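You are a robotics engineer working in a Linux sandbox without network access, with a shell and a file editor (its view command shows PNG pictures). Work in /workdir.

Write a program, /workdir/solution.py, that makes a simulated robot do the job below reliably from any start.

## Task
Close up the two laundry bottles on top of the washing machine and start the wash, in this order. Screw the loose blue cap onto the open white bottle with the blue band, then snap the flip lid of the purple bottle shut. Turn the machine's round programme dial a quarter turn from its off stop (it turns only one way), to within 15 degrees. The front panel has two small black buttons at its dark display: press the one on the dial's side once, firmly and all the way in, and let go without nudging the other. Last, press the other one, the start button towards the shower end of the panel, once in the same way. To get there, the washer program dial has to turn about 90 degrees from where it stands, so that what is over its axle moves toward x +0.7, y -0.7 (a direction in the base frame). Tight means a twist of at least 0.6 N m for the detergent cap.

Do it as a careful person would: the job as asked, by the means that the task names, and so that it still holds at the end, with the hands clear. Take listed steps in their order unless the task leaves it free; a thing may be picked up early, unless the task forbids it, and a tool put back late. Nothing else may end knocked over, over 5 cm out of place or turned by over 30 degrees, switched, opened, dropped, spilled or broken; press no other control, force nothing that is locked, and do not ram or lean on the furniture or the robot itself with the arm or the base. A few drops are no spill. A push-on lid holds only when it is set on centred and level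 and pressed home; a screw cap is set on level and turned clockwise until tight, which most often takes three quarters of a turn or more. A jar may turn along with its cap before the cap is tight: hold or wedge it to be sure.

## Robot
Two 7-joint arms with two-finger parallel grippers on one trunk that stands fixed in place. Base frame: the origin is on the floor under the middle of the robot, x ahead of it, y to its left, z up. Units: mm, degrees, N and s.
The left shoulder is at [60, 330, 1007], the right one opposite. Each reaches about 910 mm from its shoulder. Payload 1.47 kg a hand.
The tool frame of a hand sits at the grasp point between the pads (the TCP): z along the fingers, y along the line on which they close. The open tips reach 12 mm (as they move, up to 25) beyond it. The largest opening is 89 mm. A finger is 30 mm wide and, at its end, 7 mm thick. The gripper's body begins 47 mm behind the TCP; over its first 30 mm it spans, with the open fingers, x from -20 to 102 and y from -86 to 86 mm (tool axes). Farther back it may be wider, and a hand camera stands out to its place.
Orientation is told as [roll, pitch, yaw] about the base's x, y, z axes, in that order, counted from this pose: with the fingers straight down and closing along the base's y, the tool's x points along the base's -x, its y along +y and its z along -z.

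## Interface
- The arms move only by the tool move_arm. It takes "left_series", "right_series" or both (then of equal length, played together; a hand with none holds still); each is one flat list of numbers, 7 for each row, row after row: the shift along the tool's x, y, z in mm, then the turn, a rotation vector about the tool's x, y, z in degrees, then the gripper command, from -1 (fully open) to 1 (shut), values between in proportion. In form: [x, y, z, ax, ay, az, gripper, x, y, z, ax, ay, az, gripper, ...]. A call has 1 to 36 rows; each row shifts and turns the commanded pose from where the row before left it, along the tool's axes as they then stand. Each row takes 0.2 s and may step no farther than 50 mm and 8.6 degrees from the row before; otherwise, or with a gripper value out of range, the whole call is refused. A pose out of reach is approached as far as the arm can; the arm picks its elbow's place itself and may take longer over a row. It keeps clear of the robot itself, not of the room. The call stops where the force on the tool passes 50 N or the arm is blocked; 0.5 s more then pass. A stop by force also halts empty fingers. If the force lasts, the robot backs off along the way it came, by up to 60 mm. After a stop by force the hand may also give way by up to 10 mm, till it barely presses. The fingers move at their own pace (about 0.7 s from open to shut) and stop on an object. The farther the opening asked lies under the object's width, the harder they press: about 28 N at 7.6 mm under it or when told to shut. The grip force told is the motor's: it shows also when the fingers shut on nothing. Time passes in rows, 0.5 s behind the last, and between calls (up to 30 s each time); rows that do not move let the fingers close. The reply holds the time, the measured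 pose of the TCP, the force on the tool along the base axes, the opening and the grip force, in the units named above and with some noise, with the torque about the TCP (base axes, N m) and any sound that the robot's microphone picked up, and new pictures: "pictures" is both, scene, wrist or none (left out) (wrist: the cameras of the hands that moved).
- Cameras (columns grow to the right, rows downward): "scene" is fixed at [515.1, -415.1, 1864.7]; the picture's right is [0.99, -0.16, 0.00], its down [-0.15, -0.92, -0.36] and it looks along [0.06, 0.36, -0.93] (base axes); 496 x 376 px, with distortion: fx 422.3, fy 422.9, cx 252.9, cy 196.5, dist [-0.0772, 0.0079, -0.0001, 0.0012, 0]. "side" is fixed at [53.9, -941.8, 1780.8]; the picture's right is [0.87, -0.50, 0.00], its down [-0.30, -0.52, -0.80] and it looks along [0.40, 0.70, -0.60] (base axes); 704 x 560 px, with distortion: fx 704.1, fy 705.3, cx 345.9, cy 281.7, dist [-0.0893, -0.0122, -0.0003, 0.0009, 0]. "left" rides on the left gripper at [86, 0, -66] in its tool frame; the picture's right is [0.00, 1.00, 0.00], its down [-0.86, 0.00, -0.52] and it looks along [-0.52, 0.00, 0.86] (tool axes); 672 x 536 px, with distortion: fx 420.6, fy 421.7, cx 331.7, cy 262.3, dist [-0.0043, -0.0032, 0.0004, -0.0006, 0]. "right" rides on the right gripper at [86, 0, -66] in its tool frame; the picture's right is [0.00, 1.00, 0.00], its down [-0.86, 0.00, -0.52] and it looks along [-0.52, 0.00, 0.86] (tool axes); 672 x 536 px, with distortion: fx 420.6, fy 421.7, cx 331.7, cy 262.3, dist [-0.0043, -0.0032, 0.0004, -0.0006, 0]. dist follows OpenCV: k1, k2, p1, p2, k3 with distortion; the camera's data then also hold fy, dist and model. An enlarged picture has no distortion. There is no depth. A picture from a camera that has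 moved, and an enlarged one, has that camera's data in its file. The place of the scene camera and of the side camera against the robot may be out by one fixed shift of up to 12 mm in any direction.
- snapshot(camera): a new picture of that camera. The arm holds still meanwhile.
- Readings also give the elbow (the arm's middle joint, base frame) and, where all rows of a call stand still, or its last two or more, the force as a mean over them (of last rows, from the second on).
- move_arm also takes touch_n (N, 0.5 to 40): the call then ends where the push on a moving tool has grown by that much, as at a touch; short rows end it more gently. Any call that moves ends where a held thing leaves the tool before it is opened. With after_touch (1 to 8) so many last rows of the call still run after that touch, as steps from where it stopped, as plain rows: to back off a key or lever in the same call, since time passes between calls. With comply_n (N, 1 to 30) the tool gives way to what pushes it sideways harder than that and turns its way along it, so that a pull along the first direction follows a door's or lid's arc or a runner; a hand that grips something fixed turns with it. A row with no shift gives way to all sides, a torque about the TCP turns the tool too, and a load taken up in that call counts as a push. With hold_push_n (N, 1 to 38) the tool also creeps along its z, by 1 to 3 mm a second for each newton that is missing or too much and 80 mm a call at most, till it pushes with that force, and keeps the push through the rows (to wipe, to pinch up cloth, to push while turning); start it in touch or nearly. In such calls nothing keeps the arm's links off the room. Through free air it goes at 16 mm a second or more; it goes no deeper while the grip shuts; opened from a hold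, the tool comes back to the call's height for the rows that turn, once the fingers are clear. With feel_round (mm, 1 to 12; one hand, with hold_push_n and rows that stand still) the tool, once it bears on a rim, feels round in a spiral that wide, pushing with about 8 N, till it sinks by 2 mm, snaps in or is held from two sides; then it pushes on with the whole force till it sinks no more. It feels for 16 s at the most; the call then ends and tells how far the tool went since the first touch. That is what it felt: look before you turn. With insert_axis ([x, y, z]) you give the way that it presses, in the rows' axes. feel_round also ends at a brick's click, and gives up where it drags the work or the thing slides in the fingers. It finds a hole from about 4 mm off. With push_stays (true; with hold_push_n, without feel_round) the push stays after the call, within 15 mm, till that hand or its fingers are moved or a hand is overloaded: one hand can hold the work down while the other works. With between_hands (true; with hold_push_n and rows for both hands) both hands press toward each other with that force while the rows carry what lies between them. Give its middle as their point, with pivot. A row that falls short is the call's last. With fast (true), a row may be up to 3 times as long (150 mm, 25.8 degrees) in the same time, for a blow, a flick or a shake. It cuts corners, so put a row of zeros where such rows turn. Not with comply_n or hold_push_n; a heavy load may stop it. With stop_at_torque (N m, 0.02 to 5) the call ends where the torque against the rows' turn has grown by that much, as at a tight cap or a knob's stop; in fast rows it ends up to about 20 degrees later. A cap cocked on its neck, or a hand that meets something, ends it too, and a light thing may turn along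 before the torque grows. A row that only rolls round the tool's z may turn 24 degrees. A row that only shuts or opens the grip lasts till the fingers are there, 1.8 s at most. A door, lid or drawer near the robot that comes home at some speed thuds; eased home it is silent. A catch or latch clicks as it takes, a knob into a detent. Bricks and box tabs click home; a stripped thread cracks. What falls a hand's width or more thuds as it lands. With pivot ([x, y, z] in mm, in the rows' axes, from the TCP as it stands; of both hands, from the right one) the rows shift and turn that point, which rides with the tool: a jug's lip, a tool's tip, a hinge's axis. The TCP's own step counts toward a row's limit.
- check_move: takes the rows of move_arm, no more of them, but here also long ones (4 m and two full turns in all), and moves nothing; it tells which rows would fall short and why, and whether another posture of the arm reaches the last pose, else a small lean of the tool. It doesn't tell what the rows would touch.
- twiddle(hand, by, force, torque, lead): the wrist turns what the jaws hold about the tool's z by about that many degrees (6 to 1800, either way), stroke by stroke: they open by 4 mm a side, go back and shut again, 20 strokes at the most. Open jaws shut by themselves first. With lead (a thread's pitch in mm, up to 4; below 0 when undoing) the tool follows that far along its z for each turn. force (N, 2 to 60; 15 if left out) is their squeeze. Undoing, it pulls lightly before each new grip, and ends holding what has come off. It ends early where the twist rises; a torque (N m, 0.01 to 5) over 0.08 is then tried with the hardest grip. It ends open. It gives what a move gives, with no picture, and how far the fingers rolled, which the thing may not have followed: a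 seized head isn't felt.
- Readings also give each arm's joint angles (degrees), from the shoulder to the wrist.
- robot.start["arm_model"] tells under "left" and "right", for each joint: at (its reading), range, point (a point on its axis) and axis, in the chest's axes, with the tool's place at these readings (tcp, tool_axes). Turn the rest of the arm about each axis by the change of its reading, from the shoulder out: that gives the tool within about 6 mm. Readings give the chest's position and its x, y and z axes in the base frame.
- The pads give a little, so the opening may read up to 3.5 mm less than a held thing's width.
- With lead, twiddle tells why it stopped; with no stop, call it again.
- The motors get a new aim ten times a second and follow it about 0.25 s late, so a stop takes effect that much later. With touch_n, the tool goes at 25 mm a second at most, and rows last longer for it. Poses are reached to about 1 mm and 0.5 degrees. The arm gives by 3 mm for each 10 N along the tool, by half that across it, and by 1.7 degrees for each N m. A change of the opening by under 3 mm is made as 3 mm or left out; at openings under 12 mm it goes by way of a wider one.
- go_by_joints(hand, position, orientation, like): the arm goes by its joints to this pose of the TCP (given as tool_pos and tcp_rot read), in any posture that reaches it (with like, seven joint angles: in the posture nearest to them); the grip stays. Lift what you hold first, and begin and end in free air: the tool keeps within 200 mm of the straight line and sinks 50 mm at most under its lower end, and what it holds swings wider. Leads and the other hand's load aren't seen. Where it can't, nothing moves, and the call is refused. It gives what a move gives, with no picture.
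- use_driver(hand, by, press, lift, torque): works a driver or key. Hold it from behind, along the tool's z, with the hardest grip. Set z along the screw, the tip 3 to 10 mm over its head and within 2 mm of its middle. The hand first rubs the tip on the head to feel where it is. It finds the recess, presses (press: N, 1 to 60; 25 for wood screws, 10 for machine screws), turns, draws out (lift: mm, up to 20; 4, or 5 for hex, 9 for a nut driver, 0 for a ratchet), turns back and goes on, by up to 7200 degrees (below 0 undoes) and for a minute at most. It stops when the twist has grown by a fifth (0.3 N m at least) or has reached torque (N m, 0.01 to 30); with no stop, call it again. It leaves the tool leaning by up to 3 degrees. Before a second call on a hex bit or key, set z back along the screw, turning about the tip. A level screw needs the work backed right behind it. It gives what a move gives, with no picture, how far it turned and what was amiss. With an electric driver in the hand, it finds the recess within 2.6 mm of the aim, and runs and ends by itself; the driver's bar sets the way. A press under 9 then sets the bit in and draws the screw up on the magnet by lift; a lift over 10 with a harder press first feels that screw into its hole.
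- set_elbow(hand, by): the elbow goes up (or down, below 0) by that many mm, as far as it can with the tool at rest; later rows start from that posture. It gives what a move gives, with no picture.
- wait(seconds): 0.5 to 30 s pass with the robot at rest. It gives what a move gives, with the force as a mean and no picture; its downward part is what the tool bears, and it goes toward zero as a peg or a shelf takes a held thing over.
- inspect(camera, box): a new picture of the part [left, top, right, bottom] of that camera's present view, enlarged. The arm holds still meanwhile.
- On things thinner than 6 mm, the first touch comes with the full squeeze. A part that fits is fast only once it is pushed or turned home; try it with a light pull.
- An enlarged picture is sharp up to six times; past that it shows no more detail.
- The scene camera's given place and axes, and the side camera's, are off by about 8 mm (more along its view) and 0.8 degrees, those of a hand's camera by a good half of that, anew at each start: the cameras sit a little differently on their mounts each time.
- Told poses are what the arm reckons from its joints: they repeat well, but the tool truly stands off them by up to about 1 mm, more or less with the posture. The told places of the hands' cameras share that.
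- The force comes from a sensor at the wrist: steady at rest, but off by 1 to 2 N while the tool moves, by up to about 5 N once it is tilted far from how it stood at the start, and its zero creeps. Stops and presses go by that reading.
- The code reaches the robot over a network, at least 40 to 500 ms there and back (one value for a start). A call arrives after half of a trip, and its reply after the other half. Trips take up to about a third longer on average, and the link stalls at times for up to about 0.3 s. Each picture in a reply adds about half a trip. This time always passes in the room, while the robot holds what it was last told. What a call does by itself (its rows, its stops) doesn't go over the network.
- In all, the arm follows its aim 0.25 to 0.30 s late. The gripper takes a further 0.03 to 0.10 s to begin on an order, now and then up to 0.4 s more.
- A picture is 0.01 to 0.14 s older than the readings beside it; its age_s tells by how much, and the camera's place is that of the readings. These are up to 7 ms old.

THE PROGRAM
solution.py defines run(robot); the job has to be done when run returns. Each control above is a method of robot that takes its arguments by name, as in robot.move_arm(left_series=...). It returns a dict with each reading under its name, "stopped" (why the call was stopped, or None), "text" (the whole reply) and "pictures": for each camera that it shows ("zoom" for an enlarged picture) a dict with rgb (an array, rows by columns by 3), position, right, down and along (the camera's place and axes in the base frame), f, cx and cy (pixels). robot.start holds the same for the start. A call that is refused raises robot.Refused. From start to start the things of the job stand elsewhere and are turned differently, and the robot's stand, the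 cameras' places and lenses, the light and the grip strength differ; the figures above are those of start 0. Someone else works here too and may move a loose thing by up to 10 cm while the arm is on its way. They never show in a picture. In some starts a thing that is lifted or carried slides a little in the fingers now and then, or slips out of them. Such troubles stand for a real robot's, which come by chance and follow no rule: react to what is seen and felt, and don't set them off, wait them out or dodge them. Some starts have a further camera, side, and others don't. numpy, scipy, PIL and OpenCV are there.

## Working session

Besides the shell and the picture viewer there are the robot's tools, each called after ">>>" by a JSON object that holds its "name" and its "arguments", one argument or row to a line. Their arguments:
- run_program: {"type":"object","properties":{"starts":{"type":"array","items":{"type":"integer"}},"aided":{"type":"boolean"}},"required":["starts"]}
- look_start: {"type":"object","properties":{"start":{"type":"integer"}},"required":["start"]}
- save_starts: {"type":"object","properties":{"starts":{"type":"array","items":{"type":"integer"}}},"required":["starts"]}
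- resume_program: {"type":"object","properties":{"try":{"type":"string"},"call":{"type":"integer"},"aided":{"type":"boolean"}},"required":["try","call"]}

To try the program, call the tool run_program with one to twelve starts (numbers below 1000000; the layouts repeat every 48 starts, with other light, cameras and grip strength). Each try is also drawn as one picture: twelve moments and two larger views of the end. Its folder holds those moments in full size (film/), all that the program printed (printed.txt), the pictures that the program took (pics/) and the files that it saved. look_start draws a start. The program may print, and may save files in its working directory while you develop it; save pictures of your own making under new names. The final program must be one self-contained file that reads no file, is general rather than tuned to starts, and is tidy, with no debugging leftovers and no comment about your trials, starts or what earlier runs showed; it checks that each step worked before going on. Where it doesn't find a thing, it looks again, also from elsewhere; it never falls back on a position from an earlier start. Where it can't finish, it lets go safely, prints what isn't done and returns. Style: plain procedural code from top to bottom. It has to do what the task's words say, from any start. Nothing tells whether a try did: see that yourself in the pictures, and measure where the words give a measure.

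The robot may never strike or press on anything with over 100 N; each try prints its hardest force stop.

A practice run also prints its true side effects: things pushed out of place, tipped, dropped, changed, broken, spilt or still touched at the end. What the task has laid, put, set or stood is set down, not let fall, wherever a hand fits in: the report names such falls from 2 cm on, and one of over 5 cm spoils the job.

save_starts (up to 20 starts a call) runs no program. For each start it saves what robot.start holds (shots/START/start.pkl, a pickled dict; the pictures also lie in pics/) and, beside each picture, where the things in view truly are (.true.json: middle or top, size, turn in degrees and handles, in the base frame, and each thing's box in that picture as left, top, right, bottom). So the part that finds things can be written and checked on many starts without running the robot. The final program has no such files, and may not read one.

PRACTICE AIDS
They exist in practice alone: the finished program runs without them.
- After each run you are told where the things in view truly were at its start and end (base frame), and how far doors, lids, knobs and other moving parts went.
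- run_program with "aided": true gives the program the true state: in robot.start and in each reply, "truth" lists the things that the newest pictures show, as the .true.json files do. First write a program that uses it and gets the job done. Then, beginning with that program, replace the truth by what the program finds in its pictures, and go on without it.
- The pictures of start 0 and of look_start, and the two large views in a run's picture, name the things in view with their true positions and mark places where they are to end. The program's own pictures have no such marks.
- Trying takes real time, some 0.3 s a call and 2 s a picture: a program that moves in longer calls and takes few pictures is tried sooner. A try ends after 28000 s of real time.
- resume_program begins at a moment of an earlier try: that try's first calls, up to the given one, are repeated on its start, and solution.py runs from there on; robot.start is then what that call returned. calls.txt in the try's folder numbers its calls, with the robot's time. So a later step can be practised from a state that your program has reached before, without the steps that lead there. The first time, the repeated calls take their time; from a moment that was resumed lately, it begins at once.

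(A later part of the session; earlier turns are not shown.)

View /tmp/m.png

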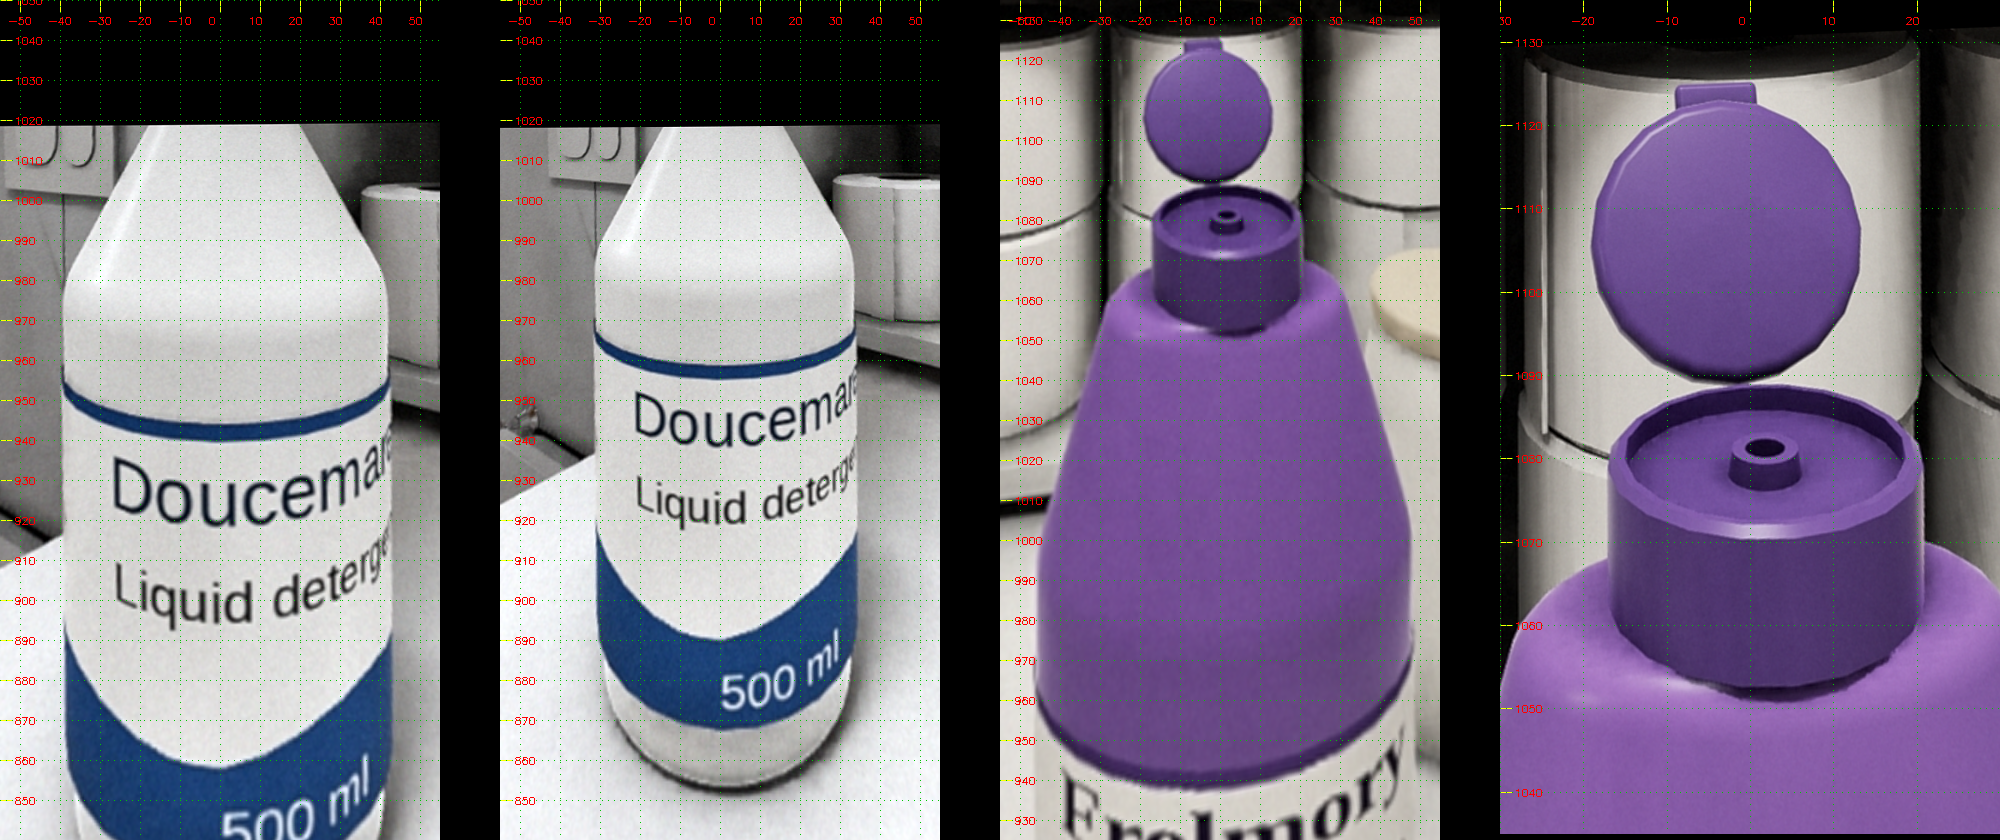

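```bash
cd /workdir && ls && cat p1_core.py
```

```text
carve.py
dbg.py
dev.py
e1.py
e2.py
e3.py
e4.py
e5.py
e6.py
fcal.pkl
fcal.py
fcal2.py
fedges.npy
kin.py
log.py
mont.py
off.py
old_cam.py
p1_core.py
p2_vision.py
pics
runs
shots
show.py
solution.py
start0
summ.py
t1.py
t10.py
t11.py
t12.py
t13.py
t14.py
t15.py
t16.py
t17.py
t2.py
t3.py
t4.py
t5.py
t6.py
t7.py
t8.py
t9.py
vox.pkl
xp.py
"""Close both laundry bottles on the washing machine and start the wash.

Millimetres, degrees, newtons. Once the washer is found, all geometry is in its frame: the origin is on the
floor under the dial's axle, x runs along the panel towards the shower, y into the machine, z up.
Poses are 4 x 4 matrices.
"""
from types import SimpleNamespace

import cv2
import numpy as np
from scipy.ndimage import map_coordinates
from scipy.optimize import least_squares
from scipy.sparse.csgraph import dijkstra
from scipy.spatial.transform import Rotation

HANDS = ("left", "right")
X, Y, Z = np.eye(3)
FULL_OPENING = 89.0

# Dimensions of the washer and of the things on it.
TOP = 850.0
TOP_SIDES, TOP_DEPTH = (-298.0, 300.0), 340.0
BOTTLE_RADIUS, MOUTH_RADIUS, MOUTH_Z = 40.0, 16.3, TOP + 190.0
CAP_RADIUS, CAP_HEIGHT = 21.2, 22.0
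COLLAR_RADIUS, COLLAR_Z = 20.0, TOP + 233.0

DISPLAY = (107.0, 275.0), (742.0, 826.0)

# A hand's camera in the tool frame, and the edges of one open finger that it sees: two ends, number of samples.
MOUNT = np.array([[0, -0.85584, -0.51724, 86.64], [1, 0, 0, 0], [0, -0.51724, 0.85584, -66.51], [0, 0, 0, 1]])
FINGER_EDGES = [((13.66, 52.35, 10.79), (13.68, 52.40, -0.19), 8), ((13.69, 53.42, -6.19), (13.73, 53.50, -21.16), 10),
                ((13.36, 51.50, 12.61), (13.36, 48.50, 12.61), 4), ((10.99, 44.53, 12.00), (-10.01, 44.56, 11.99), 12),
                ((-15.05, 44.34, 5.97), (-15.07, 44.28, -20.04), 14)]

# Furniture round the washer: name, lowest corner, highest corner, rounding.
FURNITURE = [
    ("washer", (-298, -4, 0), (300, 600, TOP), 0),
    ("door", (-90, -35, 0), (90, 0, 734), 0),
    ("door", (-170, -50, 0), (170, 0, 716), 0),
    ("door", (-265, -60, 0), (265, 0, 670), 0),
    ("dial", (-18, -22, 765), (18, 0, 801), 8),
    ("shelves", (-322, 335, 0), (342, 600, 2200), 0),
    ("handles", (-45, 290, 1460), (75, 335, 1690), 0),
    ("jar", (204, 270, TOP), (204, 270, 975), 50),
    ("shower", (350, -440, 0), (1500, 700, 2200), 0),
    ("wall", (-2000, 560, 0), (2000, 900, 2500), 0),
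    ("wall", (-2000, -1500, 0), (2000, -960, 2500), 0),
    ("wall", (-2000, -1500, 0), (-1120, 900, 2500), 0),
    ("floor", (-2000, -2000, 0), (2000, 2000, 560), 0),
]
# The robot's table, mast and head, and the space behind it, in the base frame.
TRUNK = [((-110, -455, 0), (165, 455, 740), 0), ((-70, 0, 0), (-70, 0, 1700), 35),
         ((-70, -40, 1620), (40, 40, 1900), 70), ((-900, -900, 0), (-290, 900, 2500), 0)]
# Rows of spheres that cover the right arm with all joints at zero (the left is its mirror image),
# measured from the shoulder: link, first centre, last centre, radius, count.
ARM_SPHERES = [
    (0, (0, 0, -200), (0, 0, 0), 66, 4), (1, (0, 80, 0), (0, 75, 70), 58, 2), (1, (0, 35, 115), (0, 0, 135), 54, 2),
    (1, (0, 0, 180), (0, 0, 180), 48, 1), (2, (0, 5, 225), (45, 30, 288), 52, 3),
    (2, (52, -20, 293), (52, -20, 293), 48, 1), (3, (52, -65, 293), (52, -112, 293), 48, 2),
    (3, (15, -112, 332), (-25, -105, 372), 50, 2), (3, (-25, -55, 380), (-25, 8, 385), 52, 2),
    (3, (-25, 0, 435), (-25, 0, 480), 48, 2), (4, (-25, -35, 520), (-25, -55, 590), 42, 3),
    (4, (-25, -50, 635), (-25, 25, 635), 43, 3), (5, (-65, 0, 635), (-101, 0, 635), 44, 2),
    (5, (-101, 0, 670), (-101, 0, 740), 43, 3)]
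PAD_SPHERES = 16
JOINT_WEIGHT = np.array([1.0, 1.0, 0.8, 0.8, 0.5, 0.5, 0.25])
TRAVEL_MARGIN = 30.0

now = SimpleNamespace()


class Trouble(Exception):
    """A step could not be done."""


# ------------------------------------------------------------------ geometry

def unit(vector):
    return np.asarray(vector, float) / np.linalg.norm(vector)


def placed(pose, points):
    return np.asarray(points, float) @ pose[:3, :3].T + pose[:3, 3]


def shift(vector):
    pose = np.eye(4)
    pose[:3, 3] = vector
    return pose


def turn(axis, degrees, centre=(0, 0, 0)):
    pose = np.eye(4)
    pose[:3, :3] = Rotation.from_rotvec(unit(axis) * np.radians(degrees)).as_matrix()
    pose[:3, 3] = centre - pose[:3, :3] @ centre
    return pose


def aimed(point, heading, dip, roll=0.0):
    """Tool pose at a point. With all angles zero it points along +y with its camera on top;
    heading turns it towards +x, dip points it down and roll turns it about its fingers."""
    level = np.eye(4)
    level[:3, :3] = np.stack([Z, X, Y], 1)
    return shift(point) @ turn(Z, -heading) @ turn(X, -dip) @ level @ turn(Z, roll)


def between(start, end, step=20.0, angle=5.0):
    """Poses along the straight move from start (left out) to end; both may be stacks of poses."""
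    start, end = np.broadcast_arrays(start, end)
    move = end[..., :3, 3] - start[..., :3, 3]
    spin = Rotation.from_matrix(end[..., :3, :3] @ np.swapaxes(start[..., :3, :3], -1, -2)).as_rotvec()
    count = int(np.ceil(max(1, np.linalg.norm(move, axis=-1).max() / step,
                            np.degrees(np.linalg.norm(spin, axis=-1).max()) / angle)))
    poses = np.repeat(start[None], count, 0)
    for pose, part in zip(poses, np.arange(1, count + 1) / count):
        pose[..., :3, 3] += move * part
        pose[..., :3, :3] = Rotation.from_rotvec(spin * part).as_matrix() @ start[..., :3, :3]
    return list(poses)


def ring(centre, radius, first=X, second=Y, count=48):
    angle = np.linspace(0, 2 * np.pi, count, endpoint=False)[:, None]
    return centre + radius * (np.cos(angle) * first + np.sin(angle) * second)


def apart(one, other):
    return np.linalg.norm((np.asarray(one) - other)[..., :2], axis=-1)


# ------------------------------------------------------------------ readings

def to_washer():
    return np.linalg.inv(now.washer)


def tool(hand):
    pose = shift(now.reading[hand + "_tool_pos"])
    pose[:3, :3] = Rotation.from_euler("xyz", now.reading[hand + "_tcp_rot"], degrees=True).as_matrix()
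    return to_washer() @ pose @ turn(Y, 180)


def joints(hand):
    return np.array(now.reading[hand + "_joint angles"], float)


def opening(hand):
    return now.reading[hand + "_grip_width"]


def force(hand):
    return to_washer()[:3, :3] @ now.reading[hand + "_ft_force"]


def torque(hand):
    return to_washer()[:3, :3] @ now.reading[hand + "_ft_torque"]


def other_hand(hand):
    return HANDS[1 - HANDS.index(hand)]


def shoulder(hand):
    return placed(to_washer(), now.arms[hand].points[0, :3])


def heading_from_shoulder(hand, point):
    way = point - shoulder(hand)
    return np.degrees(np.arctan2(way[0], way[1]))


# ------------------------------------------------------------------ arm model

def read_arm(start, hand):
    model = start["arm_model"][hand]
    chest = shift(start["chest position"])
    chest[:3, :3] = np.transpose(start["chest axes"])
    points = placed(chest, model["point"])
    axes = np.array([unit(chest[:3, :3] @ axis) for axis in model["axis"]])
    twists = np.zeros((7, 4, 4))
    twists[:, :3, :3] = np.cross(np.eye(3), axes[:, None])
    twists[:, :3, 3] = np.cross(points, axes)
    tcp = shift(model["tcp"])
    tcp[:3, :3] = Rotation.from_matrix(np.transpose(model["tool_axes"])).as_matrix()
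    arm = SimpleNamespace(at=np.array(model["at"]), limits=np.array(model["range"]), twists=twists, axes=axes,
                          points=np.c_[points, np.ones(7)], tcp=chest @ tcp)
    at_zero = link_poses(arm, np.zeros((1, 7)), np.eye(4))[0]
    mirror = [1, -1 if hand == "left" else 1, 1]
    spheres = [(link, placed(np.linalg.inv(at_zero[link]), points[0] + centre * mirror), radius)
               for link, first, last, radius, count in ARM_SPHERES for centre in np.linspace(first, last, count)]
    arm.links, arm.centres, arm.radii = (np.array(column) for column in zip(*spheres))
    return arm


def link_poses(arm, postures, frame):
    angle = np.radians(postures - arm.at)[..., None, None]
    poses = np.eye(4) + np.sin(angle) * arm.twists + (1 - np.cos(angle)) * (arm.twists @ arm.twists)
    for link in range(7):
        frame = poses[:, link] = frame @ poses[:, link]
    return poses


def tool_poses(hand, postures):
    arm = now.arms[hand]
    return link_poses(arm, np.atleast_2d(postures), to_washer())[:, 6] @ arm.tcp


def solve(hand, goals, postures, rounds):
    """Least joint motion from each posture to its goal pose. Returns the postures and which ones got there."""
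    arm, frame = now.arms[hand], to_washer()
    postures = postures.copy()
    goals = np.broadcast_to(goals, (len(postures), 4, 4))
    active = np.arange(len(postures))
    for _ in range(rounds):
        links = link_poses(arm, postures[active], frame)
        pose, goal = links[:, 6] @ arm.tcp, goals[active]
        spin = Rotation.from_matrix(goal[:, :3, :3] @ pose[:, :3, :3].transpose(0, 2, 1)).as_rotvec()
        error = np.c_[goal[:, :3, 3] - pose[:, :3, 3], 200 * spin]
        off = np.linalg.norm(error, axis=1) > 0.7
        active, links, pose, error = active[off], links[off], pose[off], error[off]
        if not len(active):
            break
        axes = np.einsum("nlij,lj->nli", links[..., :3, :3], arm.axes)
        levers = pose[:, None, :3, 3] - np.einsum("nlij,lj->nli", links[..., :3, :], arm.points)
        jacobian = np.concatenate([np.cross(axes, levers), 200 * axes], 2)
        damped = jacobian.transpose(0, 2, 1) @ jacobian + 60 * np.eye(6)
        change = np.degrees(jacobian @ np.linalg.solve(damped, error[..., None]))[..., 0]
        change *= np.minimum(1, 20 / np.abs(change).max(1, keepdims=True))
        postures[active] = np.clip(postures[active] + change, arm.limits[:, 0] + 5, arm.limits[:, 1] - 5)
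    return postures, ~np.isin(np.arange(len(postures)), active)


def tip_reach(width):
    """How far the fingertips stand beyond the TCP at an opening."""
    return np.sqrt(55 ** 2 - (width / 2 - 9) ** 2) - 30


def hand_spheres(width):
    """Spheres (x, y, z, radius) that cover a hand, in its tool frame; the fingers' ends come first."""
    half, tip = width / 2, tip_reach(width)
    pads = [(x, side * (half + 4), tip - back, 7) for side in (-1, 1) for x in (-9, 9) for back in (6, 16, 26, 36)]
    links = [(0, side * y, z, radius) for side in (-1, 1)
             for y, z, radius in ((half + 10, tip - 50, 17), (half + 24, tip - 72, 19), (half / 2 + 32, -80, 20))]
    body = [(0, y, -66, 21) for y in (-30, 0, 30)] + [(0, y, z, 37) for y in (-17, 17) for z in (-88, -118)]
    camera = [(92, 0, -78, 24), (62, 0, -103, 15), (-44, -10, -97, 25), (-44, 10, -97, 25)]
    return np.array(pads + links + body + camera, float)


def body_spheres(hand, postures, width):
    """Centres (posture, sphere, 3), radii and link numbers of the spheres of hand and arm."""
    arm, spheres = now.arms[hand], hand_spheres(width)
    links = np.r_[np.full(len(spheres), 6), arm.links]
    centres = np.r_[placed(arm.tcp, spheres[:, :3]), arm.centres]
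    poses = link_poses(arm, postures, to_washer())
    moved = np.empty((len(postures), len(links), 3))
    for link in range(7):
        moved[:, links == link] = centres[links == link] @ poses[:, link, :3, :3].transpose(0, 2, 1) \
            + poses[:, link, None, :3, 3]
    return moved, np.r_[spheres[:, 3], arm.radii], links


def loose_things():
    """The things on the washer as upright capsules: name, lower end, upper end, radius."""
    shapes = {"bottle": [((0, 0), TOP, TOP + 115, 41), ((0, 0), TOP, MOUTH_Z - 10, 24)],
              "cap": [((0, 0), TOP, TOP + 4, 26)],
              "purple": [(offset, TOP, TOP + 165, 30) for offset in ((-18, 0), (18, 0))]
              + [((0, 0), TOP, TOP + 190, 32), ((0, 0), TOP, COLLAR_Z - 8, 25)],
              "lid": [((0, 0), COLLAR_Z + 15, COLLAR_Z + 20, 25)]}
    return [(name, np.r_[place[:2] + offset, low], np.r_[place[:2] + offset, high], radius)
            for name, place in now.things.items() for offset, low, high, radius in shapes[name]]


def box_distance(points, low, high):
    outside = points - np.clip(points, low, high)
    return np.sqrt(np.einsum("...i,...i", outside, outside))


def sphere_gaps(centres, radii, others, other_radii):
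    square = (centres ** 2).sum(-1)[..., None] + (others ** 2).sum(-1)[..., None, :] \
        - 2 * centres @ np.swapaxes(others, -1, -2)
    return np.sqrt(np.maximum(square, 0)) - radii[:, None] - other_radii


def clearance(hand, postures, width=None, touch=(), carried=()):
    """Smallest gap between the arm and anything else, for each posture.
    The fingers' ends may meet the things named in touch; those named in carried are left out."""
    centres, radii, links = body_spheres(hand, np.atleast_2d(postures), opening(hand) if width is None else width)
    gaps = np.full(centres.shape[:2], np.inf)
    for name, low, high, rounding in FURNITURE + loose_things():
        if name not in carried:
            part = slice(PAD_SPHERES if name in touch else 0, None)
            gaps[:, part] = np.minimum(gaps[:, part], box_distance(centres[:, part], low, high) - rounding)
    in_base = placed(now.washer, centres)
    for low, high, rounding in TRUNK:
        gaps = np.minimum(gaps, box_distance(in_base, low, high) - rounding - 10)
    gaps = (gaps - radii)[:, links > 0].min(1)
    other = other_hand(hand)
    others, other_radii, _ = body_spheres(other, joints(other)[None], opening(other))
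    gaps = np.minimum(gaps, sphere_gaps(centres, radii, others[0], other_radii).min((1, 2)) - 15)
    hand_end = (links == 6) & (np.arange(len(links)) >= PAD_SPHERES // 2)
    for far, near, spare in ((links >= 4, links <= 1, 10), (links == 6, (links == 2) | (links == 3), 5),
                             (hand_end & (radii < 30), links == 4, -10)):
        gaps = np.minimum(gaps, sphere_gaps(centres[:, far], radii[far], centres[:, near], radii[near]).min((1, 2))
                          - spare)
    return gaps


# ------------------------------------------------------------------ planning

def trace(hand, postures, waypoints, **shape):
    """Follow straight tool moves through the waypoints (posture, waypoint, 4, 4) as the arm would.
    Returns the last postures and, for each, the least clearance (-inf if it falls short) and joint reserve."""
    limits, postures = now.arms[hand].limits, postures.copy()
    gaps, reserve = np.full(len(postures), np.inf), np.full(len(postures), np.inf)
    last = tool_poses(hand, postures)
    for waypoint in np.swapaxes(waypoints, 0, 1):
        for poses in between(last, waypoint):
            alive = np.flatnonzero(gaps > 0)
            if not len(alive):
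                return postures, gaps, reserve
            after, reached = solve(hand, poses[alive], postures[alive], 8)
            reached &= np.abs(after - postures[alive]).max(1) < 22
            postures[alive] = after
            gaps[alive] = np.where(reached, np.minimum(gaps[alive], clearance(hand, after, **shape)), -np.inf)
            to_limit = np.minimum(after - limits[:, 0], limits[:, 1] - after).min(1)
            reserve[alive] = np.minimum(reserve[alive], np.minimum(to_limit, after[:, 3] - 12))
        last = waypoint
    return postures, gaps, reserve


def choose(hand, routes, costs=0.0, least=4.0, tries=600, **shape):
    """Pick the route (a list of tool poses) and the posture at its first pose that keep clearest of everything
    and lie near the present posture. Returns None if no route can be run."""
    routes, limits, here = np.array(routes), now.arms[hand].limits, joints(hand)
    costs = np.broadcast_to(costs, len(routes))
    wrists = routes[..., :3, 3] - 247 * routes[..., :3, 2]
    in_reach = np.flatnonzero((np.linalg.norm(wrists - shoulder(hand), axis=-1) < 720).all(1))
    if not len(in_reach):
        return None
    index = np.tile(in_reach, max(4, tries // len(in_reach)))
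    spread = now.random.choice([15, 40, 80], (len(index), 1)) * (np.arange(len(index)) >= len(in_reach))[:, None]
    seeds = np.clip(here + spread * now.random.normal(size=(len(index), 7)), limits[:, 0] + 20, limits[:, 1] - 20)
    entries, reached = solve(hand, routes[index, 0], seeds, 40)
    index, entries = index[reached], entries[reached]
    if not len(index):
        return None
    entry_gaps = clearance(hand, entries, shape.get("width"))
    keep = entry_gaps > least
    if not keep.any():
        return None
    index, entries, entry_gaps = index[keep], entries[keep], entry_gaps[keep]
    _, gaps, reserve = trace(hand, entries, routes[index], **shape)
    effort = np.linalg.norm((entries - here) * JOINT_WEIGHT, axis=1)
    score = (np.minimum(gaps, 20) + 0.3 * np.minimum(np.minimum(gaps, entry_gaps), 40) + 0.6 * np.minimum(reserve, 25)
             - 0.07 * effort - costs[index])
    order = [i for i in np.argsort(-score) if gaps[i] > least and reserve[i] > 6]
    return [SimpleNamespace(hand=hand, index=index[i], route=routes[index[i]], entry=entries[i], score=score[i],
                            gap=gaps[i]) for i in order[:6]] or None


def joint_steps(start, end, step):
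    count = max(1, int(np.ceil(np.abs((end - start) * [1, 1, 1, 1, 1, 1, 0.4]).max() / step)))
    return np.linspace(start, end, count + 1)[1:]


def joint_way(hand, goal):
    """Postures that lead clear of everything to the goal posture (shortest way in a random roadmap), or None."""
    ends, limits = np.array([joints(hand), goal]), now.arms[hand].limits
    end_gaps = clearance(hand, ends)

    def spare(postures):
        from_ends = np.linalg.norm((postures[:, None] - ends) * JOINT_WEIGHT, axis=2)
        return clearance(hand, postures) - np.minimum(TRAVEL_MARGIN, (end_gaps - 2 + 0.5 * from_ends).min(1))

    for spread in (12, 25, 45):
        nodes = ends[0] + now.random.random((400, 1)) * (ends[1] - ends[0]) + now.random.normal(0, spread, (400, 7))
        nodes = np.clip(nodes, limits[:, 0] + 12, limits[:, 1] - 12)
        nodes = np.r_[ends, nodes[spare(nodes) > 5][:80]]
        length = np.linalg.norm((nodes[:, None] - nodes) * JOINT_WEIGHT, axis=2) ** 1.1 + 8
        checked = set()
        for _ in range(200):
            before = dijkstra(length, indices=1, return_predecessors=True)[1]
            if before[0] < 0:
                break
            way = [0]
            while way[-1] != 1:
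                way.append(before[way[-1]])
            for edge in zip(way, way[1:]):
                if edge not in checked and spare(joint_steps(*nodes[list(edge)], 2.5)).min() < 0:
                    length[edge] = length[edge[::-1]] = 0
                    break
                checked.add(edge)
            else:
                return nodes[way]
    return None


# ------------------------------------------------------------------ moving

def call(control, **arguments):
    now.reading = {**now.reading, "pictures": {}, "heard": "", **getattr(now.robot, control)(**arguments)}
    return now.reading


def play(hand, rows, **options):
    """Run rows of tool steps (x, y, z, ax, ay, az) at the hand's present grip. Returns why they stopped, or None."""
    for first in range(0, len(rows), 36):
        series = [float(value) for row in rows[first:first + 36] for value in (*row, now.grip[hand])]
        if call("move_arm", **{hand + "_series": series}, **options)["stopped"]:
            return now.reading["stopped"]
    return None


def glide(hand, *waypoints, step=30.0, angle=7.0, **options):
    """Move the tool in straight lines through the waypoints. Returns why it stopped, or None."""
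    poses = [tool(hand)]
    for waypoint in waypoints:
        poses += between(poses[-1], waypoint, step, angle)
    steps = [np.linalg.inv(before) @ after for before, after in zip(poses, poses[1:])]
    rows = [np.r_[each[:3, 3], Rotation.from_matrix(each[:3, :3]).as_rotvec(degrees=True)] for each in steps]
    return play(hand, rows, **options)


def set_opening(hand, width, **options):
    now.grip[hand] = 1 - 2 * width / FULL_OPENING
    return play(hand, np.zeros((2, 6)), **options)


def walk(hand, way):
    """Go along a joint way in short steps; in long ones the arm may settle for quite another posture."""
    for posture in np.concatenate([joint_steps(start, end, 10) for start, end in zip(way, way[1:])]):
        pose = now.washer @ tool_poses(hand, posture)[0] @ turn(Y, 180)
        angles = Rotation.from_matrix(pose[:3, :3]).as_euler("xyz", degrees=True)
        try:
            call("go_by_joints", hand=hand, position=pose[:3, 3].tolist(), orientation=angles.tolist(),
                 like=posture.tolist())
        except now.robot.Refused:
            return False
        if now.reading["stopped"] or np.abs(joints(hand) - posture).max() > 12:
            return False
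    return True


def enter(plans):
    """Bring the hand to the first pose of the best plan that it finds a way to, and return that plan."""
    for plan in plans or []:
        hand = plan.hand
        end, gap, _ = trace(hand, joints(hand)[None], plan.route[None, :1])
        end_gap = min(clearance(hand, [joints(hand), plan.entry]).min() - 2, TRAVEL_MARGIN)
        if gap[0] > end_gap and np.abs(end[0] - plan.entry).max() < 4:
            if not glide(hand, plan.route[0]):
                return plan
            continue
        way = joint_way(hand, plan.entry)
        if way is not None and walk(hand, way):
            return plan
    raise Trouble("the arm found no clear way")


def begin(robot):
    now.robot, now.reading, now.random = robot, robot.start, np.random.default_rng(0)
    now.washer, now.things = np.eye(4), {}
    now.arms = {hand: read_arm(robot.start, hand) for hand in HANDS}
    now.grip = {hand: -1.0 for hand in HANDS}
    now.mounts, now.brightest = {}, {}
    now.first_views = {camera: view_of(picture) for camera, picture in robot.start["pictures"].items()}
```

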